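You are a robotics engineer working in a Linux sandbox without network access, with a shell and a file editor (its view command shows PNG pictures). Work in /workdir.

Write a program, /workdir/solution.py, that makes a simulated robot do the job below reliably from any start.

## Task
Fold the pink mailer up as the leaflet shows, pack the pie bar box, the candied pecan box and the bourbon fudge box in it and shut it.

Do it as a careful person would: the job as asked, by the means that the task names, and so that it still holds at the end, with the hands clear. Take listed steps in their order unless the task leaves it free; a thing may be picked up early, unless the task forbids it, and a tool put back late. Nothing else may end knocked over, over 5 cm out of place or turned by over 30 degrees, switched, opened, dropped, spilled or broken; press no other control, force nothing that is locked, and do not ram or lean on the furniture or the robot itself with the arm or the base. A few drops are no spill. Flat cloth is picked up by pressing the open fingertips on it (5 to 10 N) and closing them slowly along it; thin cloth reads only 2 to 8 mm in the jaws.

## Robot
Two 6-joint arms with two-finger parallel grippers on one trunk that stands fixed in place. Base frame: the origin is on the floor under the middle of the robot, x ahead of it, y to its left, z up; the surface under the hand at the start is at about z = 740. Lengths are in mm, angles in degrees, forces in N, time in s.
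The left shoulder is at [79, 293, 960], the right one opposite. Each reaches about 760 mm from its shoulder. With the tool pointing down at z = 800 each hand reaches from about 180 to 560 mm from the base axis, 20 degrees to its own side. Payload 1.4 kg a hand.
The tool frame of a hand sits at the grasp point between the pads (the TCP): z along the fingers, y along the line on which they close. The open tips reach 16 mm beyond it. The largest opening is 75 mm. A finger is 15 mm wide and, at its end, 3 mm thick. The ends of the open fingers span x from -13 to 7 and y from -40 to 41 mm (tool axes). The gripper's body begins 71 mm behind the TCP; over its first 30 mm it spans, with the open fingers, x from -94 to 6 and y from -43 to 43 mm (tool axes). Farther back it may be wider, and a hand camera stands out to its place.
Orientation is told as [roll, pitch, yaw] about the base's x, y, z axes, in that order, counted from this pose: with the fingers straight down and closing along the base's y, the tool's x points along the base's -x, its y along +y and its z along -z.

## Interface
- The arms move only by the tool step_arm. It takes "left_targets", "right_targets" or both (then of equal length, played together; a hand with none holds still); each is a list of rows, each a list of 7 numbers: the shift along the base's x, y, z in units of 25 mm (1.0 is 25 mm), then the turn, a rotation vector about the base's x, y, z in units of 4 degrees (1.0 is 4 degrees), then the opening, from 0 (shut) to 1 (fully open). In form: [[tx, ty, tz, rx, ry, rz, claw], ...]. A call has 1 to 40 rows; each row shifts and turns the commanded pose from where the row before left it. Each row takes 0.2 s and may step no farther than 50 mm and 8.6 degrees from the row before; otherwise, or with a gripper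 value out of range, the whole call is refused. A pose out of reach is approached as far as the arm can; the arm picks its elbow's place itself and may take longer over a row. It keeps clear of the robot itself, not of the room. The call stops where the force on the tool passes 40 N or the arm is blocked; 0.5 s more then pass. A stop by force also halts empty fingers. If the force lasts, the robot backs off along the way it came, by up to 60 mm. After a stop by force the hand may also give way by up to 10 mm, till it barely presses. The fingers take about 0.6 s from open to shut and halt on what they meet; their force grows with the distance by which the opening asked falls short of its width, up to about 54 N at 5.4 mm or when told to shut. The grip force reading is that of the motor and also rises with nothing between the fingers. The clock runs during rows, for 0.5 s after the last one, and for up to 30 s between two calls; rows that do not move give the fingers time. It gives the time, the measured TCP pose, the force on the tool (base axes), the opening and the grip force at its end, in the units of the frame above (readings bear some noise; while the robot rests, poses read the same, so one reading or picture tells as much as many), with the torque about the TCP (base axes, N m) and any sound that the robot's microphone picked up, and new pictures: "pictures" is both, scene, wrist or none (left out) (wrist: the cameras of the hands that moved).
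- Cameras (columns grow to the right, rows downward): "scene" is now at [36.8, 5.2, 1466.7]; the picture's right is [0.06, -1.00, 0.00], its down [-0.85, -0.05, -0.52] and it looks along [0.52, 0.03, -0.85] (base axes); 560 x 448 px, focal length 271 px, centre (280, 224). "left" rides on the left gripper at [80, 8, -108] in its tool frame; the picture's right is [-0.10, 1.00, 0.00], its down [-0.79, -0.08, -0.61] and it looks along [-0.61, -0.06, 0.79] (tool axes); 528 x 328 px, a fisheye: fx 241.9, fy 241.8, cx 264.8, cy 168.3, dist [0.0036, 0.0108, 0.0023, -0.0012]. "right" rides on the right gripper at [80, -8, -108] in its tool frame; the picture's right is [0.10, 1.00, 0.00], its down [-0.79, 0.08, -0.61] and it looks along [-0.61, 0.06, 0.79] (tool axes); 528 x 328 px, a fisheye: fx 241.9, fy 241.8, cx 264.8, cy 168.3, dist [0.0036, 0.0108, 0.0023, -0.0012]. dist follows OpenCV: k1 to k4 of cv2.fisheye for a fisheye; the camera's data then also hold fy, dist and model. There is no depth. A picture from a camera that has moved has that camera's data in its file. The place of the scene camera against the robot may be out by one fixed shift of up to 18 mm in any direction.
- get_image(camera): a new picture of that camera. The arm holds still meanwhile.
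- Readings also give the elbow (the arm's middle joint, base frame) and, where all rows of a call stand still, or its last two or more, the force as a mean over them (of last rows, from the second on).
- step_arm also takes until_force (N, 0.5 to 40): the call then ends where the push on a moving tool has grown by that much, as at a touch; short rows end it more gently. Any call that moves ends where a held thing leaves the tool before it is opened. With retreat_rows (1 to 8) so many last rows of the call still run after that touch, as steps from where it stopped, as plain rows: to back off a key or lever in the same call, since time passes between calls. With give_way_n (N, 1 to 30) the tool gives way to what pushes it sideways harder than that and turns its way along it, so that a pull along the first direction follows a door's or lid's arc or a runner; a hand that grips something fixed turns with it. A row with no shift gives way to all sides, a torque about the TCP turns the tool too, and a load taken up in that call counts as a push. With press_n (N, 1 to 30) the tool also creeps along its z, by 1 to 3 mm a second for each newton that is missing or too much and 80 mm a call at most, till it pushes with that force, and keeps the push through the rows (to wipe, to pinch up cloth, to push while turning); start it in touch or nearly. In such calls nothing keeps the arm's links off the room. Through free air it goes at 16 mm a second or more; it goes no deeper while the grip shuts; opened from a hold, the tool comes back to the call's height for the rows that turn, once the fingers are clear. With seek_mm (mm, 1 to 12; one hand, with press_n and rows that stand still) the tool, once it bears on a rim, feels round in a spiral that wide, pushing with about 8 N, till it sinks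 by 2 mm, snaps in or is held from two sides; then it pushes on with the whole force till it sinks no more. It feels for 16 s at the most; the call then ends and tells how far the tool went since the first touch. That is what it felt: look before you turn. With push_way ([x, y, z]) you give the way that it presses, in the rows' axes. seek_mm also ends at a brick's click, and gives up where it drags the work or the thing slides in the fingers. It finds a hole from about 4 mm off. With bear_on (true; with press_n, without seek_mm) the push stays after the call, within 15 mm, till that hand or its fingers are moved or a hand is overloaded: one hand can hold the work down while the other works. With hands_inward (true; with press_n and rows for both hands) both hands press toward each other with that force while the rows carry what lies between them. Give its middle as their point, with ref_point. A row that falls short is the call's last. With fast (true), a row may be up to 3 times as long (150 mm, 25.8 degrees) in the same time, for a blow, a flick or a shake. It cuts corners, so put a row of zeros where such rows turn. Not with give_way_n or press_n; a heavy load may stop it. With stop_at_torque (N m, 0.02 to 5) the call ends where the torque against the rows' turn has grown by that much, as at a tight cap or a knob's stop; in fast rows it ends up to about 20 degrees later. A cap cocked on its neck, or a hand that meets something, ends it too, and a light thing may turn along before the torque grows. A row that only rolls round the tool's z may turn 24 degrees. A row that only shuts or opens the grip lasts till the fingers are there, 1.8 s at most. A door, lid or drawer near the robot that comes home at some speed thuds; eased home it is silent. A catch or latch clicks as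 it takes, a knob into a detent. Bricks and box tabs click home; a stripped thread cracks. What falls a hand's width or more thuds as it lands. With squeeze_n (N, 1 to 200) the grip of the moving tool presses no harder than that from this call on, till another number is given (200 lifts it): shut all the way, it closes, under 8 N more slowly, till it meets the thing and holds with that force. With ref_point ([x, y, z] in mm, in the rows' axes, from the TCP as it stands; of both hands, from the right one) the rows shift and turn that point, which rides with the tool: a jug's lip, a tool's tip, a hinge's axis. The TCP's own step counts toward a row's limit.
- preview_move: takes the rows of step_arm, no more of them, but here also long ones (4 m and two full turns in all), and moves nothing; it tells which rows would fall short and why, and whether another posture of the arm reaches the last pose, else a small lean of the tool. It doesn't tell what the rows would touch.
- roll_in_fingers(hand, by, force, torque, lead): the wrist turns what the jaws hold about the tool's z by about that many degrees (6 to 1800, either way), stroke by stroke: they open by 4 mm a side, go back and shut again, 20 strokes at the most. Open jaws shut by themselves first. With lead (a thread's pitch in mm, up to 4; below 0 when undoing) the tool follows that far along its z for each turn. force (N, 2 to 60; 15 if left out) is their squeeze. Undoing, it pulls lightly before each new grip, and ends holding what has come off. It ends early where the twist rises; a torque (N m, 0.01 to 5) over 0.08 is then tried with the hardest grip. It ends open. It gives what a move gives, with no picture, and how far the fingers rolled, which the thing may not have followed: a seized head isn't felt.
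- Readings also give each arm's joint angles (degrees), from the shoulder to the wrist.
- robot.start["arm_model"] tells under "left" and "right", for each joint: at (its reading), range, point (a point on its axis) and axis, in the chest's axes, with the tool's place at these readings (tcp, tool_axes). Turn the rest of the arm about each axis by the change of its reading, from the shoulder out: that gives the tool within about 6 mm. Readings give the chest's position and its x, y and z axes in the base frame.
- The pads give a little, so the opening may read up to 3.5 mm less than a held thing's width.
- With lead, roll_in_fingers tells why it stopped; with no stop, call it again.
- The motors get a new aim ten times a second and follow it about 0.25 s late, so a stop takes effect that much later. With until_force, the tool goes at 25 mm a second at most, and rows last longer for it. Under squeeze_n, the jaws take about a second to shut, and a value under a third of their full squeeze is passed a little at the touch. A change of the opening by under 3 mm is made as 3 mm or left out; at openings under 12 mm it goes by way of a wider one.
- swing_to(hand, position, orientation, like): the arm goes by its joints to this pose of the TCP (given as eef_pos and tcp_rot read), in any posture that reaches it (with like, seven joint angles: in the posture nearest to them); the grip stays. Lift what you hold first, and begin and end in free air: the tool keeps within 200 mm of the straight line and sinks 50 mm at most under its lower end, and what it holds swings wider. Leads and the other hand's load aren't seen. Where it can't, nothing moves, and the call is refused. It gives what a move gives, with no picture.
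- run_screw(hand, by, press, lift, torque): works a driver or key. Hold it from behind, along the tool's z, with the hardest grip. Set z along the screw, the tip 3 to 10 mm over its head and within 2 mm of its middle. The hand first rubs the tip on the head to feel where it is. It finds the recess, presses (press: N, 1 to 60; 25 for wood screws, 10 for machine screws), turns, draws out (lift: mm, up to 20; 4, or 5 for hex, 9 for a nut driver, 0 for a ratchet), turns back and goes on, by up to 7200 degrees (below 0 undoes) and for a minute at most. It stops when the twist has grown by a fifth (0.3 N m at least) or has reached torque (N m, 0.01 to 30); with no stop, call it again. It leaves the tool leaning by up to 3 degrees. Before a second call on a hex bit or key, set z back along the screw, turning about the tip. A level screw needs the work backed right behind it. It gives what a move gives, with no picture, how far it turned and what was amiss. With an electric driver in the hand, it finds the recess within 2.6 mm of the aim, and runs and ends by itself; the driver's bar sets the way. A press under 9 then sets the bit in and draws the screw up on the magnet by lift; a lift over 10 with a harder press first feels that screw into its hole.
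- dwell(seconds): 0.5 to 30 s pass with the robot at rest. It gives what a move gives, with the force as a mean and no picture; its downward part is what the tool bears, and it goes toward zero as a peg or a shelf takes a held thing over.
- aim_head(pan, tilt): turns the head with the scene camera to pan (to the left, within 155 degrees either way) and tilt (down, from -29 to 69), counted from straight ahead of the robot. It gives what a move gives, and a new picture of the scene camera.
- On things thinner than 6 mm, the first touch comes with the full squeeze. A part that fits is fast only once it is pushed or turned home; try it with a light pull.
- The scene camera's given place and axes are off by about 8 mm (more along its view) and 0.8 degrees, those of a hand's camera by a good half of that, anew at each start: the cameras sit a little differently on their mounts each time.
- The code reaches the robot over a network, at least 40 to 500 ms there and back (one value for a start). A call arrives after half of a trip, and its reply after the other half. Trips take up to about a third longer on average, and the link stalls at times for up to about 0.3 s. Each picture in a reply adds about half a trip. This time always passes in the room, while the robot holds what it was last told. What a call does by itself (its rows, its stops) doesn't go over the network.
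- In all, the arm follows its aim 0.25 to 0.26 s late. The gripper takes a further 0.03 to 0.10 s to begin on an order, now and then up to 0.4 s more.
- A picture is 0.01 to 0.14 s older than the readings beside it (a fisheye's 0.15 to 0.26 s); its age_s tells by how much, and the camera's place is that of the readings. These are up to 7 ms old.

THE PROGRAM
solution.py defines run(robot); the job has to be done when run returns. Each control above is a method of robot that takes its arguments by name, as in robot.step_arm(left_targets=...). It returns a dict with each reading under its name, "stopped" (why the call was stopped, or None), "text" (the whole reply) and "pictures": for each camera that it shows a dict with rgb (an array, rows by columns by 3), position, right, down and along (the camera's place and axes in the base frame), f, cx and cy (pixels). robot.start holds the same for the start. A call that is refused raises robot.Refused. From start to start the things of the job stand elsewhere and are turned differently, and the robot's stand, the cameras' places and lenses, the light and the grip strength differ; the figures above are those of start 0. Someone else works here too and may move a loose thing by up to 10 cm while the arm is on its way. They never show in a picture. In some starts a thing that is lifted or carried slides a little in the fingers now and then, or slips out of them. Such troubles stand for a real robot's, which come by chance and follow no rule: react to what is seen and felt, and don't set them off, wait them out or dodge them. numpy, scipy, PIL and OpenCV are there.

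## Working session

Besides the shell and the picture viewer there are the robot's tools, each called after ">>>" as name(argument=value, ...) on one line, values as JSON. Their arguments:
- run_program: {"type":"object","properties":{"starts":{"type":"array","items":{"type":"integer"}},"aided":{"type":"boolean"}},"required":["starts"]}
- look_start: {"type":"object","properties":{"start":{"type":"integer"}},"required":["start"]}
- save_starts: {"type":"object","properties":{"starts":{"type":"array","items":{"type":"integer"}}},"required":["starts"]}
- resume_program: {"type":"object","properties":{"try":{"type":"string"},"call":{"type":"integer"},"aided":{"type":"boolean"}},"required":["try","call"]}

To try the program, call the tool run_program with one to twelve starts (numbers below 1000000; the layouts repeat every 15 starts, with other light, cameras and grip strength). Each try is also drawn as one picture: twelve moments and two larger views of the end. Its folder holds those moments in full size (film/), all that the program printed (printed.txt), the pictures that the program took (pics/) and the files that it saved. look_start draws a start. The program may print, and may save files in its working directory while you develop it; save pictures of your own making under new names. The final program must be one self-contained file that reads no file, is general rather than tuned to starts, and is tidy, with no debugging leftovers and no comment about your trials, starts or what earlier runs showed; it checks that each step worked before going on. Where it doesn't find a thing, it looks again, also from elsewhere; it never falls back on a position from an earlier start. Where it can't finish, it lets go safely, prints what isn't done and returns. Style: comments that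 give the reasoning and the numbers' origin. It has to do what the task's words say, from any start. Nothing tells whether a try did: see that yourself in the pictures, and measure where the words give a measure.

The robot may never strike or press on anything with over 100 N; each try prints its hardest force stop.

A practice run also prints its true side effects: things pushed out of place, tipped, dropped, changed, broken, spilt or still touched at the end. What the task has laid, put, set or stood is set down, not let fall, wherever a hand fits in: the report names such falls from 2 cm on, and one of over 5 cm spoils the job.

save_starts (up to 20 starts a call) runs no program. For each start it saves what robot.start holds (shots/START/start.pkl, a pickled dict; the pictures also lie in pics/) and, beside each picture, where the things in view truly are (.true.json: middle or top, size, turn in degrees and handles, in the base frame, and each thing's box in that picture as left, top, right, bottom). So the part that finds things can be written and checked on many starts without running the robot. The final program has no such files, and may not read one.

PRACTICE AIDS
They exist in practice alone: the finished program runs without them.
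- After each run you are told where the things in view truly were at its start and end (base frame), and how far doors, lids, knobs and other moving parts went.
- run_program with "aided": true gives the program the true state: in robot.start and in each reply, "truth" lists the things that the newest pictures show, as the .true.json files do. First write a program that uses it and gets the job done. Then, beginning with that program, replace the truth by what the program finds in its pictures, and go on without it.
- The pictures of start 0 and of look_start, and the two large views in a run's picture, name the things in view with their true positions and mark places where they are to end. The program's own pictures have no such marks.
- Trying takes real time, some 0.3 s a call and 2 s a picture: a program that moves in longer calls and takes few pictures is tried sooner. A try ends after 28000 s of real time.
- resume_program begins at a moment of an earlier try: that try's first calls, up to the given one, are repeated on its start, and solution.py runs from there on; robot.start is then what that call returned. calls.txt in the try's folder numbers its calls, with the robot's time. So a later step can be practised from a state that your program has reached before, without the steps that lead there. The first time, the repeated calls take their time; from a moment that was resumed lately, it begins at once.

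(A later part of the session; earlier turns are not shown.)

```bash
cd /workdir; wc -l dev/*.py; cat mk
```

```text
   38 dev/ana.py
  183 dev/core.py
   92 dev/dry.py
   15 dev/e1.py
   12 dev/e10.py
   13 dev/e11.py
    4 dev/e12.py
    3 dev/e13.py
    4 dev/e14.py
    5 dev/e15.py
    2 dev/e16.py
    2 dev/e17.py
   15 dev/e18.py
    2 dev/e19.py
   23 dev/e2.py
    5 dev/e20.py
    2 dev/e21.py
   13 dev/e22.py
   18 dev/e3.py
   24 dev/e4.py
   32 dev/e5.py
   12 dev/e6.py
   21 dev/e7.py
   22 dev/e8.py
   19 dev/e9.py
   38 dev/kin.py
   68 dev/lib0.py
  239 dev/ops.py
   16 dev/res.py
  942 total
#!/bin/bash
# mk eN START [RUN CALL]
cd /workdir; f=$1; shift; cat dev/core.py dev/ops.py dev/$f.py > solution.py
[ -n "$3" ] && python3 dev/res.py $2 $3 >> solution.py
python3 dev/dry.py "$@" 2>&1 | grep -vE '^[0-9]+ ' | cut -c1-240
```

```bash
cd /workdir; cat dev/core.py
```

```text
import numpy as np, cv2, pickle
from scipy.spatial.transform import Rotation as Rot
np.set_printoptions(precision=1, suppress=True, linewidth=200)
def V(*a): return np.array(a, float)
def unit(v): return np.asarray(v, float) / np.linalg.norm(v)
def rv(v): return cv2.Rodrigues(np.radians(np.asarray(v, float)))[0]
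def torv(R): return np.degrees(Rot.from_matrix(R).as_rotvec())
def cos(a): return np.cos(np.radians(a))
def sin(a): return np.sin(np.radians(a))
R0 = np.diag([-1., 1., -1.]); UP = V(0, 0, 1)
def rpy(r, p, y): return Rot.from_euler('xyz', [r, p, y], degrees=True).as_matrix() @ R0
def torpy(R): return Rot.from_matrix(R @ R0).as_euler('xyz', degrees=True)
SIDE = {'left': 1, 'right': -1}; HAND = {1: 'left', -1: 'right'}
TIP = V(1, 0, 16); TABLE = 740.; CARD = 2.6
KQ = V(300, 350, 400, 13, 15, 9)

def _panels():
    P = {'base': (None, None, None, [(-64, -103), (64, -103), (64, 103), (-64, 103)]),
         'fw': ('base', (-64, 0), (-1, 0), [(-64, -100), (-64, 100), (-127, 100), (-127, 12), (-119, 7), (-117, 0), (-119, -7), (-127, -12), (-127, -100)]),
         'bw': ('base', (64, 0), (1, 0), [(64, -100), (127, -100), (127, 100), (64, 100)]),
         'lid': ('bw', (127, 0), (1, 0), [(127, -93), (251, -93), (251, 93), (127, 93)]),
         'tuck': ('lid', (251, 0), (1, 0), [(251, -87), (290, -87), (303, -78), (308, -62), (308, 62), (303, 78), (290, 87), (251, 87)])}
    for s, n in ((1, 'L'), (-1, 'R')):
        m = lambda pts: [(x, s * y) for x, y in pts]
        ear = [(66, 100), (125, 100), (122, 133), (110, 158), (66, 158)]
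        P[n + 'fe'] = ('fw', (0, s * 100), (0, s), m([(-x, y) for x, y in ear]))
        P[n + 'be'] = ('bw', (0, s * 100), (0, s), m(ear))
        P[n + 'wing'] = ('lid', (0, s * 92), (0, s), m([(128, 92), (248, 92), (227, 146), (190, 146), (175, 142), (155, 130), (138, 113)]))
        P[n + 'out'] = ('base', (0, s * 103), (0, s), m([(-64, 103), (64, 103), (64, 166), (-64, 166)]))
        P[n + 'top'] = (n + 'out', (0, s * 166), (0, s), m([(-62, 166), (62, 166), (62, 173), (-62, 173)]))
        P[n + 'in'] = (n + 'top', (0, s * 173), (0, s), m([(-60, 173), (60, 173), (58, 233), (-58, 233)]))
    return P
PANELS = _panels()
class Box:
    def __init__(s, x=0, y=0, yaw=0):
        s.pose = V(x, y, yaw); s.ang = {k: 0. for k in PANELS if k != 'base'}
    @property
    def Z(s): return rv([0, 0, s.pose[2]])
    def W(s, *p): return V(s.pose[0], s.pose[1], TABLE) + s.Z @ V(*p).reshape(3)
    def local(s, p): return s.Z.T @ (p - s.W(0, 0, 0))
    def frames(s, ang=None):
        ang = {**s.ang, **(ang or {})}; T = {}
        for k, (par, h, d, _) in PANELS.items():
            if par is None: T[k] = (np.eye(3), V(0, 0, CARD / 2)); continue
            R, t = T[par]; Q = rv(V(d[1], -d[0], 0) * ang[k]); h = V(*h, 0)
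            T[k] = (R @ Q, t + R @ (h - Q @ h))
        return T
    def at(s, k, x, y, z=0., **ang):
        R, t = s.frames(ang)[k]; return R @ V(x, y, z) + t

class Arm:
    def __init__(s, start, h):
        m = start['arm_model'][h]; use = [i for i, r in enumerate(m['range']) if r[1] > r[0]]
        s.use = use
        C = np.array(start['chest axes'], float).T; o = np.array(start['chest position'], float)
        s.q0 = np.array(m['at'])[use]; s.lim = np.array(m['range'])[use]
        s.pt = np.array(m['point'])[use] @ C.T + o
        s.ax = np.array(m['axis'])[use] @ C.T; s.ax /= np.linalg.norm(s.ax, axis=1, keepdims=True)
        s.p0 = C @ m['tcp'] + o; s.R0 = Rot.from_matrix(C @ np.array(m['tool_axes']).T).as_matrix()
    def fk(s, q):
        R = np.eye(3); t = np.zeros(3); pts = []; axs = []
        for a, p, d in zip(s.ax, s.pt, np.radians(q - s.q0)):
            pts.append(R @ p + t); axs.append(R @ a)
            Q = cv2.Rodrigues(a * d)[0]
            t = t + R @ (p - Q @ p); R = R @ Q
        return R @ s.p0 + t, R @ s.R0, np.array(pts), np.array(axs)
    def ik(s, p, R, q):
        q = np.array(q, float)
        for _ in range(40):
            pp, RR, pts, axs = s.fk(q)
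            e = np.r_[p - pp, 200 * cv2.Rodrigues(R @ RR.T)[0].ravel()]
            if np.linalg.norm(e) < .05: break
            J = np.vstack([np.cross(axs, pp - pts).T, 200 * axs.T])
            d = np.degrees(np.linalg.solve(J.T @ J + 25 * np.eye(6), J.T @ e))
            q = np.clip(q + d * min(1, 20 / abs(d).max()), s.lim[:, 0], s.lim[:, 1])
        return q, np.linalg.norm(e)

class Way:
    """tip point p (base frame), tool axes R, opening w (mm), finger f (0: between), force F on the work"""
    def __init__(s, p, R, w=0., f=0, F=(0, 0, 0), ang=None):
        s.p = np.array(p, float); s.R = R; s.w = w; s.f = f; s.F = np.array(F, float); s.ang = ang or {}
    def tcp(s): return s.p - s.R @ (TIP + V(0, s.f * s.w / 2, 0))
    def but(s, d=(0, 0, 0), **kw):
        o = Way(s.p + d, s.R, s.w, s.f, s.F); o.__dict__.update(kw); o.F = np.array(o.F, float); return o

SHORT = {'lid': 'lid', 'tuck flap': 'tuck', 'front wall': 'fw', 'back wall': 'bw'}
for sd in ('left', 'right'):
    for a, b_ in (('inner wall', 'in'), ('wall top', 'top'), ('outer wall', 'out'), ('lid wing', 'wing'), ('back ear', 'be'), ('front ear', 'fe')): SHORT[sd + ' ' + a] = sd[0].upper() + b_
RESUME = None
class Halt(Exception): pass
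class Bot:
    def __init__(s, robot):
        s.robot = robot; s.r = robot.start; s.log = []; s.n = 0; s.T = {}; s.box = Box(); s.nom = 0; s.dry = type(robot).__name__ == 'Fake'
        s.arm = {h: Arm(robot.start, h) for h in SIDE}
        s.cmd = {h: [s.pos(h), s.rot(h), float(np.clip(s.r[h + '_width'], 0, 75))] for h in SIDE}
        s.note(s.r, True)
        if RESUME:
            s.n = RESUME['n']
            if not s.dry: s.cmd = {h: [V(*c[0]), np.array(c[1]), c[2]] for h, c in RESUME['cmd'].items()}
            s.box.ang.update(RESUME['ang']); s.box.pose = V(*RESUME['pose']); s.T.update(RESUME['T'])
        if s.dry: robot.bot = s
    def note(s, r, first=False):
        if s.dry and not first: return
        for t in r.get('truth', []):
            s.T[t['name']] = t
            if t['name'] == 'pink mailer' and t['tilt'] < 8: s.box.pose = V(*t['centre'][:2], (t['yaw'] + 270) % 360 - 180)
            if 'now' in t: s.box.ang[SHORT[t['name'][12:]]] = t['now']
    def expect(s, pose=None, **ang):
        if s.dry:
            s.box.ang.update(ang)
            if pose is not None: s.box.pose = V(*pose)
    def pos(s, h): return np.array(s.r[h + '_eef_pos'], float)
    def rot(s, h): return rpy(*s.r[h + '_tcp_rot'])
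    def F(s, h): return np.array(s.r[h + '_ft_force'], float)
    def q(s, h): return np.array(s.r[h + '_joint angles'], float)[s.arm[h].use]
    def tip(s, h, f=0): return s.pos(h) + s.rot(h) @ (TIP + V(0, f * s.r[h + '_width'] / 2, 0))
    def here(s, h): return Way(s.tip(h), s.rot(h), s.cmd[h][2])
    def way(s, p, R, w=0., f=0, F=(0, 0, 0), **ang):
        return Way(s.box.W(p), rv([0, 0, s.box.pose[2] - s.nom]) @ R, w, f, s.box.Z @ V(*F), ang)
    def tr(s):
        o = ''
        for t in s.r.get('truth', []):
            if t['name'] == 'pink mailer': o += f"M{t['centre'][0]:.0f},{t['centre'][1]:.0f},{t['yaw']+90:.0f}" + (f",t{t['tilt']}" if t['tilt'] else '') + ' '
        return o + ' '.join(sorted(f"{SHORT[t['name'][12:]]}={t['now']:.0f}" for t in s.r.get('truth', []) if 'now' in t and abs(t['now']) > 1.5))
    def show(s, tag, hands):
        o = f"{s.n} {tag} "
        f = lambda v: ','.join(f'{x:.0f}' for x in v)
        if not s.dry:
            for h in hands: o += f"{h[0]}[{f(s.box.local(s.tip(h)))}]F[{f(s.F(h))}] "
            o += s.tr()
        print(o, *[l[:130] for l in s.r['text'].split('\n') if ' hand' in l or 'sound' in l or 'heard' in l or 'click' in l])
    def command(s, h, w, q):
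        A = s.arm[h]; p, R = w.tcp(), w.R
        if not w.F.any() or s.dry: return p, R, q
        q, e = A.ik(p, R, q)
        p1, R1, pts, axs = A.fk(q)
        tau = np.cross(axs, (w.p - pts) / 1000) @ w.F
        p2, R2, _, _ = A.fk(q + np.degrees(tau / KQ))
        return p + p2 - p1, R2 @ R1.T @ R, q
    def go(s, tag='', step=25, ang=6, hold=0, quiet=False, may_stop=False, **kw):
        tg = {h: (t if isinstance(t, list) else [t]) for h in SIDE if (t := kw.pop(h, None)) is not None}
        kw = {a: v for a, v in kw.items() if v is not None}; s.tag = tag
        angs = []; rows = {h: [] for h in tg}; q = {h: s.q(h) for h in tg}
        for k in range(max(len(t) for t in tg.values())):
            N = 1; d = {}
            for h, ts in tg.items():
                w = ts[min(k, len(ts) - 1)]
                p, R, q[h] = s.command(h, w, q[h])
                d[h] = (p - s.cmd[h][0], torv(R @ s.cmd[h][1].T), s.cmd[h][2], w.w)
                N = max(N, int(np.ceil(np.linalg.norm(d[h][0]) / step)), int(np.ceil(np.linalg.norm(d[h][1]) / ang)))
                s.cmd[h] = [p, R, w.w]
            new = {n: v for ts in tg.values() for n, v in ts[min(k, len(ts) - 1)].ang.items()}; old = {**s.box.ang, **(angs[-1] if angs else {})}
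            angs += [{**old, **{n: old[n] + (v - old[n]) * (i + 1) / N for n, v in new.items()}} for i in range(N)]
            for h, (a, b, g0, g) in d.items():
                rows[h] += [list(map(float, np.r_[a / N / 25, b / N / 4, np.clip((g0 + (g - g0) * (i + 1) / N) / 75, 0, 1)])) for i in range(N)]
        for h in rows: rows[h] += [[0, 0, 0, 0, 0, 0, float(s.cmd[h][2] / 75)]] * hold
        N = len(rows[h])
        for k in range(0, N, 40):
            kk = dict(kw)
            if s.dry: kk['angs'] = angs[k:k + 40]
            if k + 40 < N: kk.pop('pictures', None)
            s.r = s.robot.step_arm(**{h + '_targets': v[k:k + 40] for h, v in rows.items()}, **kk); s.n += 1
            if s.r['stopped'] or 'out of reach' in s.r['text']: break
        s.note(s.r)
        bad = s.r['stopped'] or 'out of reach' in s.r['text']
        if bad or not quiet: s.show(tag, tg)
        if bad:
            for h in tg: s.cmd[h][:2] = s.pos(h), s.rot(h)
        s.keep(s.r, tag)
        if bad and not may_stop: raise Halt(tag)
        return not bad
    def pic(s, cam, tag=''):
        r = s.robot.get_image(camera=cam); s.n += 1; s.keep(r, tag); s.note(r); return r
    def keep(s, r, tag):
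        d = dict(r); d['n'] = s.n; d['tag'] = tag; d['cmd'] = {h: list(c) for h, c in s.cmd.items()}; s.log.append(d)
    def save(s):
        if not s.dry: pickle.dump(s.log, open('log.pkl', 'wb'))

def run(robot):
    b = Bot(robot)
    try: job(b)
    except Halt as e: print('HALT', e)
    finally: b.save()
```

```bash
cd /workdir; cat dev/ops.py
```

```text
def lean(s, tilt, fwd=0, yaw=0):
    """tool of hand s leaning out to its own side by tilt, pointing ahead by fwd; yaw>0 turns it inward"""
    return rv([-s * tilt, -fwd, 0]) @ rv([0, 0, -s * yaw]) @ R0
def wrap(a): return (a + 180) % 360 - 180
def both(f): return {HAND[s]: f(s) for s in (1, -1)}

EDGE = 275
SPOTS = [(x, s * y) for x, y in ((-92, 128), (92, 128), (207, 120), (280, 45), (0, 205), (0, 135), (-95, 55), (190, 45)) for s in (1, -1)]
def drag_tool(s, p): return lean(s, 8 + max(0, 100 - s * p[1]) / 8, np.interp(p[0], [400, 600], [0, 25]))
def plan_stroke(b, goal):
    p0 = b.box.pose; C = V(50, 0, 0); c0, c1 = b.box.W(C), Box(*goal).W(C); full = wrap(goal[2] - p0[2]) * 1.12
    T = np.linspace(0, 1, 9); best = (-1e9,)
    for turn in {np.clip(full, -m, m) for m in (75, 55, 35, 15)}:
        path = np.array([[c0 + t * (c1 - c0) + rv([0, 0, t * turn]) @ (b.box.W(*p, CARD) - c0) for t in T] for p in SPOTS])
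        ok = {s: (path[..., 0].min(1) > max(EDGE + 10, 280)) & (np.linalg.norm(path[..., :2] - (60, s * 300), axis=2).max(1) < 560) & (path[..., 0].max(1) < 580) for s in (1, -1)}
        for i in np.flatnonzero(ok[1]):
            for j in np.flatnonzero(ok[-1]):
                d = path[i] - path[j]; span = np.linalg.norm(d[0])
                score = abs(turn) + min(span, 400) / 3 + d[:, 1].min() / 20
                if d[:, 1].min() > 160 and score > best[0]: best = (score, {1: path[i], -1: path[j]}, turn)
    return best[1], (*(c1 - rv([0, 0, p0[2] + best[2] / 1.12]) @ C)[:2], p0[2] + best[2] / 1.12)
def drag(b, goal, N=6):
    for stroke in range(7):
        if np.linalg.norm(b.box.pose[:2] - goal[:2]) < 18 and abs(wrap(b.box.pose[2] - goal[2])) < 5: return
        P, end = plan_stroke(b, goal)
        W = lambda s, k, F=(0, 0, 0): Way(P[s][k], drag_tool(s, P[s][k]), F=F)
        b.go('over', quiet=True, **both(lambda s: [W(s, 0).but(25 * UP)]))
        b.go('press', step=10, hold=1, quiet=True, **both(lambda s: W(s, 0, -N * UP)))
        b.blind = 1
        b.go('drag', step=14, hold=1, quiet=True, **both(lambda s: [W(s, k, N * (.5 * unit(P[s][k] - P[s][k - 1]) - UP)) for k in range(1, 9)]))
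        b.expect(end)
        b.go('up', step=12, pictures='scene', **both(lambda s: [Way(b.tip(HAND[s]) + z * UP, W(s, 8).R) for z in (3, 35)]))
        b.blind = 0
    raise Halt('drag')

def hold(b, s, x, y, R, N=16, w=0, side=(0, 0)):
    h = HAND[s]
    b.go('hold over', quiet=True, **{h: b.way((x, y, 25), R, w)})
    b.go('hold touch', step=10, hold=1, quiet=True, **{h: b.way((x, y, CARD), R, w, F=(0, 0, -3))})
    p = b.box.local(b.tip(h))
    b.go('hold', step=8, **{h: b.way((p[0], p[1], CARD), R, w, F=(*side, -N))})

class Arc:
    def __init__(s, c, o, n=UP): s.c, s.o, s.n = V(*c), V(*o), V(*n)
    def d(s, t): return s.o * cos(t) + s.n * sin(t)
    def m(s, t): return s.n * cos(t) - s.o * sin(t)
    def at(s, t, r, back=0): return s.c + r * s.d(t) - back * s.m(t)

def catch(b, s, A, r, R, N):
    """outer finger of hand s pushes the flap's edge with N; returns the arc through the fingertip"""
    h = HAND[s]; e = A.at(0, r); o = A.o; w = 44; f = s
    b.go('edge over', quiet=True, **{h: b.way(e + 11 * o + 15 * UP, R, w, f)})
    b.go('edge touch', step=6, hold=1, **{h: b.way(e + 11 * o, R, w, f, F=(0, 0, -7))})
    z0 = b.tip(h, f)[2] + .15 * b.F(h)[2] - TABLE if not b.dry else 0
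    e = e + z0 * UP
    b.go('edge push', step=5, hold=1, **{h: [b.way(e - 4 * o, R, w, f, F=-5 * o - 10 * UP), b.way(e - 5 * o, R, w, f, F=-N * o - 16 * UP)]})
    off = (b.box.local(b.tip(h, f)) - e) @ o
    if not b.dry: print('   z0 %.1f off %.1f dz %.1f' % (z0, off, b.tip(h, f)[2] - TABLE - z0))
    if abs(off + 6) > 12: raise Halt('no catch')
    return Arc(A.c + o * off + z0 * UP, o)

def prise(b, s, name, A0, r, stages, P, N, step, fwd=10):
    """first pass: friction lift of a flat flap"""
    h = HAND[s]; R = rv([0, 0, 10 * s]) @ lean(s, 9, fwd); b.touching = (name,)
    for attempt in range(4):
        A = catch(b, s, A0, r, R, P)
        W = lambda t: b.way(A.at(t, r), R, 44, s, F=-A.d(t) * P + A.m(t) * N * min(1, t / 8))
        for k, T in enumerate(stages):
            b.go('prise', step=step * (1 + k * .7), **{h: [W(t) for t in T]})
            slip = np.linalg.norm(b.tip(h, s) - W(T[-1]).p) > 18
            if slip: break
        t = T[-1]
        b.go('prise off', step=12, pictures='both', **{h: [b.way(A.at(t, r + 5) + 5 * UP, R, 44, s), b.way(A.at(t, r + 25) + 5 * UP, R, 44, s)]})
        if b.dry or b.box.ang[name] > 2.5: return
    raise Halt('prise')

def via(b, s, *ways, **kw): b.go('via', quiet=True, **{HAND[s]: list(ways)}, **kw)
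def rise(b, s, dz=40): return Way(b.tip(HAND[s]) + dz * UP, b.rot(HAND[s]), b.cmd[HAND[s]][2])
def unload(b, s): return Way(b.tip(HAND[s]) + 3 * UP, b.rot(HAND[s]), b.cmd[HAND[s]][2])

def need(b, name, lo):
    if not b.dry and b.box.ang[name] < lo: raise Halt('need ' + name)

def fold_tuck(b):
    RH = lean(1, 25, 8)
    b.go('', quiet=True, right=b.way((320, 0, 40), lean(-1, 10, 10), 44, -1), left=b.way((100, -10, 50), RH))
    hold(b, 1, 102, -10, RH, 17, side=(-3, 0)); b.blind = 1
    prise(b, -1, 'lid', Arc((127, 0, 0), (1, 0, 0)), 181, ((0, 5, 10), (17, 24, 29)), P=9, N=1.7, step=5)
    b.blind = 0; b.touching = ('tuck',)
    A = Arc((251, 0, 1), (1, 0, 0))
    R = lambda t: lean(-1, np.interp(t, [30, 112, 165], [52, 40, 20]), 8)
    def W(t, N=1): return b.way(A.at(t, 42, 2), R(t), 44, -1, F=N * (A.m(t) * 6 - A.d(t) * np.interp(t, [100, 120, 150], [0, 2, 1])), tuck=t)
    via(b, -1, b.way((335, 0, 40), R(0), 44, -1), b.way((325, 0, 9), R(0), 44, -1), b.way((295, 0, 8), R(0), 44, -1))
    via(b, 1, unload(b, 1), rise(b, 1, 25))
    RH = lean(1, 48, 10); hold(b, 1, 203, 0, RH, 16)
    b.go('tuck', right=[W(t) for t in np.linspace(15, 112, 7)], step=12, hold=1, pictures='both'); need(b, 'tuck', 80)
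    b.go('back', right=[W(t, 0) for t in (95, 75)] + [b.way((300, 0, 45), R(60), 44, -1, tuck=57)], step=15, quiet=True)
    via(b, 1, unload(b, 1), b.way((150, 0, 30), RH), b.way((-86, -10, 40), lean(1, 25, 8)), pictures='scene')

def under_lid(t): return rv([0, 0, np.interp(t, [90, 130], [-18, 0])]) @ lean(-1, np.interp(t, [5, 30, 80, 150], [52, 72, 62, 22]), np.interp(t, [90, 150], [0, 12]))

def rock(b):
    RH = lean(1, 25, 8); hold(b, 1, -86, -10, RH, 15)
    b.touching = ('tuck', 'lid', 'bw'); R = under_lid
    A = Arc((-64, -15, 1), (1, 0, 0))
    via(b, -1, b.way((290, -15, 20), R(0)), b.way((275, -15, 8), R(0)), b.way((245, -15, 8), R(0))); b.blind = 1
    b.go('rock', right=[b.way(A.at(t, r), R(t), F=A.m(t)) for t, r in ((2, 303), (5, 294), (10, 290), (20, 288), (30, 280), (40, 265), (50, 250), (58, 240))], step=12, hold=1, pictures='both'); need(b, 'fw', 20)
    b.go('rock back', right=[b.way(A.at(t, r), R(t)) for t, r in ((45, 262), (30, 285), (15, 300), (8, 320))] + [b.way((310, -15, 50), R(0))], step=30, pictures='scene')
    via(b, 1, unload(b, 1), rise(b, 1, 45), pictures='scene'); b.blind = 0; b.expect(fw=16, lid=10)

def fold_front(b):
    RH = lean(-1, 42, 12); Y = 5
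    A = Arc((-64, Y, 1), (-1, 0, 0))
    R = lambda t: lean(1, np.interp(t, [30, 118, 150], [52, 38, 42]), 10)
    b.go('', quiet=True, right=[b.way((290, -15, 110), lean(-1, 45, 10)), b.way((60, -15, 70), RH)], left=[b.way((-150, Y + 20, 50), R(0), 44, 1)])
    hold(b, -1, 10, -5, RH, 16)
    b.touching = ('fw',)
    def W(t, N=1): return b.way(A.at(t, 47, np.interp(t, [110, 140], [2, 4])) + V(0, 20, 0), R(t), np.interp(t, [112, 140], [44, 0]), 1, F=N * (A.m(t) * 5 - A.d(t) * np.interp(t, [100, 120, 150], [0, 2, 1])), fw=t)
    via(b, 1, b.way((-142, Y + 20, 8), R(0), 44, 1), b.way((-116, Y + 20, 8), R(0), 44, 1))
    b.go(f'crank', left=[W(t) for t in np.linspace(20, 112, 7)], step=10, hold=1, pictures='scene'); need(b, 'fw', 90)
    b.go(f'crank', left=[W(t) for t in (126, 140, 152)], step=10, hold=1, pictures='scene')
    b.go(f'press', left=[W(162, 3.6)], step=6, hold=2, pictures='both')
    b.go(f'ease', left=[W(155, 2.6)], step=6, pictures='both')
    return [W(t, 0).but(w=0) for t in (145, 125, 105, 85)] + [b.way((-120, Y, 60), R(90), fw=84), b.way((-220, Y, 100), R(90))]

def fold_back(b, leave):
    b.touching = ('tuck', 'lid', 'bw', 'fw'); R = under_lid
    A = Arc((64, 0, 1), (1, 0, 0))
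    def W(t, N=1): r = np.interp(t, [58, 82, 112], [165, 88, 50]); return b.way(A.at(t, r, 4), R(t), F=N * (A.m(t) * 300 / r - A.d(t) * np.interp(t, [105, 125, 150], [0, 1.5, 1])), bw=t)
    via(b, -1, unload(b, -1), b.way((60, 0, 70), lean(-1, 42, 12)), b.way((290, 0, 110), R(0)), b.way((320, 0, 60), R(0)), b.way((290, 0, 20), R(0)), b.way((275, 0, 8), R(0)), b.way((245, 0, 8), R(0)), pictures='scene')
    for T in ((4, 12, 24, 36, 47, 58), (64, 70, 76, 82), (92, 102, 112, 120), (132, 142, 152)):
        b.go(f'crank{T[-1]}', right=[W(t) for t in T], step=14, hold=1, pictures='scene'); need(b, 'bw', T[-1] - 30)
    b.go('leave', left=leave, step=15, pictures='scene')
    b.go(f'press', right=[W(163, 3)], step=6, hold=2, pictures='both')
    b.go(f'back', right=[W(t, 0) for t in (145, 125, 110, 95, 79)] + [W(79, 0).but(b.box.Z @ V(40, 0, 0))], step=15, hold=1, pictures='scene'); b.expect(bw=84, lid=0)

def carry(b, s, goal):
    need(b, 'fw', 50)
    h = HAND[s]; t = b.box.ang['fw']; A = Arc((-64, 62 * s, 1), (-1, 0, 0)); b.nom = -90; R = lean(1, 90 - t - 2, 5 if s > 0 else 8); b.touching = ('fw',)
    via(b, s, b.way(A.at(t, 115), R, 40), b.way(A.at(t, 38), R, 40))
    b.go('pinch', hold=2, squeeze_n=25, **{h: b.way(A.at(t, 38), R, 0)})
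    p0 = b.box.pose.copy(); ways = []
    for k in np.linspace(0, 1, 7)[1:]:
        b.box.pose = p0 + k * V(*(goal[:2] - p0[:2]), wrap(goal[2] - p0[2])); ways.append(b.way(A.at(t, 38) + 2 * UP, R, 0))
    b.blind = 1; b.go('turn', step=12, ang=4, hold=1, pictures='scene', **{h: ways}); b.blind = 0
    via(b, s, b.here(h).but(w=40), b.here(h).but(w=40), b.way(A.at(t, 115), R, 40), Way((330, s * 260, 900), lean(s, 15)), squeeze_n=200, pictures='scene')
    b.nom = 0

def turn(b):
    via(b, -1, Way((350, -340, 900), lean(-1, 15, 10)))
    carry(b, 1, V(400, 30, -22)); carry(b, -1, V(430, 0, 0))

def fold_ears(b, s, last=False):
    h = HAND[s]; n = 'LR'[s < 0]; RH = lean(-s, 20, 28)
    b.go('', quiet=True, **{h: [b.way((-110, s * 190, 150), lean(s, 35, 15)), b.way((-110, s * 170, 40), lean(s, 55, 15))], HAND[-s]: [b.way((-35, -s * 70, 130), RH), b.way((-15, -s * 25, 70), RH)]})
    hold(b, -s, -10, -s * 20, RH, 16)
    for e, wall, ear in ((-1, 'fw', n + 'fe'), (1, 'bw', n + 'be')):
        b.touching = (ear,); t0 = b.box.ang[ear]
        tw = min(90, b.box.ang[wall] + 6); A = Arc((e * (64 + 17 * cos(tw)), s * 100, 3 + 17 * sin(tw)), (0, s, 0), (-e * sin(tw), 0, cos(tw)))
        def R(t): return rv([0, 0, s * (15 if e < 0 else np.interp(t, [0, 70, 150], [22, 22, 40]))]) @ lean(s, 54)
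        def W(t, N=2): return b.way(A.at(t, 44, np.interp(t, [0, 60, 120], [9, 5, 7])) + 3 * UP * (t < 30), R(t), F=A.m(t) * N, **{ear: t})
        start = b.way(A.at(min(t0, 0), 44) + V(e * 32, 0, 0), R(0))
        via(b, s, *([] if e < 0 else [b.way((20, s * 180, 30), R(0)), b.way((92, s * 175, 22), R(0))]), start)
        for T in ((t0, 20, 40, 60, 80), (100, 120, 140, 162)):
            b.go(ear, step=12, hold=1, pictures='both', **{h: [W(t) for t in T]})
        b.go('back', step=18, pictures='both', **{h: [W(t, 0) for t in (140, 120, 100, 80)] + [b.way((e * 20, s * 150, 30), R(80))]})
        if last:
            b.touching = (ear, wall); P = lambda x, y, **k: b.way((e * x, s * y, 28), R(0), **k)
            b.go('upright', step=20, hold=1, pictures='both', **{h: [P(92, 135), P(92, 86), P(66, 86, F=(-2 * e, 0, 0), **{wall: 90})]})
            via(b, s, P(88, 90, **{wall: 83}), P(88, 135), pictures='scene')
    b.go('', quiet=True, pictures='scene', **{h: [b.here(h).but(b.box.Z @ V(0, s * 20, 20)), b.way((0, s * 200, 130), lean(s, 30, 15))]})

def crease_side(b, s):
    h = HAND[s]; n = 'LR'[s < 0]; b.touching = (n + 'in', n + 'top', n + 'out'); b.blind = 1
    R1 = lambda tilt, yaw=10: rv([0, 0, yaw * s]) @ lean(s, tilt, 10); P = 12; r = 65
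    A = catch(b, s, Arc((0, s * 168, 0), (0, s, 0)), r, R1(9), P)
    W = lambda t: b.way(A.at(t, r), R1(9), 44, s, F=-A.d(t) * P + A.m(t) * 3 * min(1, t / 10))
    b.go('prise', step=3, **{h: [W(t) for t in (0, 7, 14)]})
    b.go('prise', step=4, pictures='both', **{h: [W(t) for t in (22, 30, 38)]})
    A = Arc(A.c + 4 * A.o, A.o); r = 60
    b.go('prise', step=5, pictures='both', **{h: [W(t) for t in (50, 60, 70)]})
    b.go('prise', step=5, pictures='both', **{h: [W(t) for t in (80, 90, 100)]})
    b.go('off', step=15, pictures='both', **{h: [b.way(A.at(100, r + 8), R1(9), 44, s), b.way(A.at(80, r + 25), R1(9), 44, s), b.way((0, s * 250, 80), R1(20, 0))]})
    flatten(b, s)

def flatten(b, s):
    h = HAND[s]; n = 'LR'[s < 0]; b.touching = (n + 'in', n + 'top', n + 'out'); b.blind = 1
    need(b, n + 'in', 5)
    A = Arc((0, s * 172, 4), (0, s, 0)); R = lambda t: lean(s, np.interp(t, [60, 110], [32, 42]), 10)
    via(b, s, b.way((0, s * 245, 45), R(0)), b.way((0, s * 232, 32), R(0)))
    b.go('edge', step=8, hold=1, pictures='both', **{h: [b.way((0, s * 205, 33), R(0), F=(0, -2 * s, -1)), b.way((0, s * 175, 35), R(90), F=(0, -3 * s, -1))]})
    need(b, n + 'in', 60)
    b.go('fold', step=10, hold=1, pictures='both', **{h: [b.way(A.at(t, 34, 4), R(t), F=A.m(t) * 4) for t in (110, 130, 150)]})
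    b.go('fold', step=10, hold=1, pictures='both', **{h: [b.way(A.at(t, 36, 4), R(t), F=A.m(t) * 5) for t in (165, 180)]})
    need(b, n + 'in', 60)
    b.go('press', step=10, hold=2, pictures='both', **{h: b.way(A.at(180, 38, 4), R(180), F=-12 * UP)})
    b.go('back', step=15, hold=1, pictures='both', **{h: [b.way(A.at(t, 38, 6), R(t)) for t in (160, 135, 110, 85)] + [b.way((0, s * 220, 40), R(90))]})
    b.blind = 0

def lift_side(b, s):
    h = HAND[s]; n = 'LR'[s < 0]; b.touching = (n + 'in', n + 'top', n + 'out'); X = -12
    A = Arc((X, s * 103, 1), (0, s, 0)); R = lambda tilt: lean(s, tilt, 10)
    def W(t, w, up=40): d = 92 + t * .42; return b.way(A.at(t, 70) + up * A.d(d), R(90 - d), w, F=A.m(t) * 3 * (t > 0), **{n + 'out': t, n + 'in': d - t - 11})
    via(b, s, b.way((X, s * 215, 90), R(10), 40), W(0, 40, 85), W(0, 40))
    b.go('pinch', hold=2, squeeze_n=15, **{h: W(0, 0)})
    b.go('lift', step=8, hold=1, pictures='both', **{h: [W(t, 0) for t in (15, 30, 45)]})
    b.go('let go', step=12, pictures='both', squeeze_n=200, **{h: [b.here(h).but(w=40), b.way((X, s * 145, 75), R(0), 60), b.way((X, s * 150, 115), R(5), 60, **{n + 'out': 20, n + 'in': 85})]})

def track(b, s, ways, tag, gain=.8, most=40, **kw):
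    """follows the ways one by one; what the fingertip lags is added to the next command"""
    h = HAND[s]; off = np.zeros(3)
    for w in ways:
        b.go(tag, hold=1, may_stop=True, **{h: w.but(off)}, **kw)
        if b.r['stopped'] and 'held thing' not in b.r['stopped']: raise Halt(tag)
        if b.r['stopped']: b.go(tag, hold=1, may_stop=True, **{h: w.but(off)}, **kw)
        e = w.tcp() - b.pos(h); z = b.rot(h)[:, 2]; e = e - .6 * z * (e @ z)
        off = off + gain * e; off *= min(1, most / max(np.linalg.norm(off), 1e-6))
        if not b.dry: print('    w %.1f g %.0f' % (b.r[h + '_width'], b.r[h + '_gripper_force']), 'err', b.box.Z.T @ (b.pos(h) - w.tcp()))

def square(s, tilt, fwd): return rv([-s * tilt, 0, 0]) @ rv([0, -fwd, 0]) @ R0

def raise_side(b, s):
    h = HAND[s]; n = 'LR'[s < 0]; b.touching = (n + 'in', n + 'top', n + 'out'); X = 0
    R = lambda tilt: square(s, tilt, 36); A = Arc((X, s * 103, 1), (0, s, 0))
    via(b, s, b.way((X - 20, s * 250, 100), R(30), 75, s), b.way((X, s * 245, 15), R(50), 75, s), b.way((X, s * 185, 14), R(50), 75, s), pictures='both')
    b.go('raise', step=8, hold=1, pictures='both', **{h: [b.way(A.at(t, r, 2), R(50), 75, s, F=A.m(t) * 3 * (t > 20), **{n + 'out': max(t, 20)}) for t, r in ((14, 62), (22, 55), (35, 50), (50, 46), (65, 42), (78, 38))]})
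    b.go('up', step=8, hold=1, pictures='both', **{h: b.way((X, s * 105, 36), R(50), 75, s, F=(0, -6 * s, 0), **{n + 'out': 90})})

def roll_side(b, s):
    h = HAND[s]; n = 'LR'[s < 0]; b.touching = (n + 'in', n + 'top', n + 'out', n + 'fe', n + 'be'); X = 0
    W = lambda tilt, w, z=34, N=7, D=2: b.way((X, s * 105, z), square(s, tilt, 36), w, s, F=(0, -N * s, -D))
    for T in (((46, 66), (42, 57), (31, 47)), ((19, 36),), ((7, 25),), ((0, 14),)):
        b.go('roll', step=6, ang=3, hold=1, pictures='both', may_stop=True, **{h: [W(*t) for t in T]})
        if b.r['stopped'] and 'held thing' not in b.r['stopped']: raise Halt('roll')
        print('    w %.1f g %.0f' % (b.r[h + '_width'], b.r[h + '_gripper_force']))
    b.go('shut', hold=2, pictures='both', may_stop=True, **{h: b.way((X, s * 100, 34), square(s, 0, 36), 0)}); print('    w %.1f g %.0f' % (b.r[h + '_width'], b.r[h + '_gripper_force']))
    b.go('down', hold=2, step=5, pictures='both', may_stop=True, **{h: b.way((X, s * 100, 34), square(s, 0, 36), 0, F=(0, 0, -20))}); print('    w %.1f g %.0f' % (b.r[h + '_width'], b.r[h + '_gripper_force']))
    b.go('open', pictures='both', **{h: [b.here(h).but(w=24), b.here(h).but(w=24), b.here(h).but(w=24)]})
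    b.go('open', pictures='both', **{h: [b.here(h).but(w=40), b.here(h).but(70 * UP, w=40)]})
```

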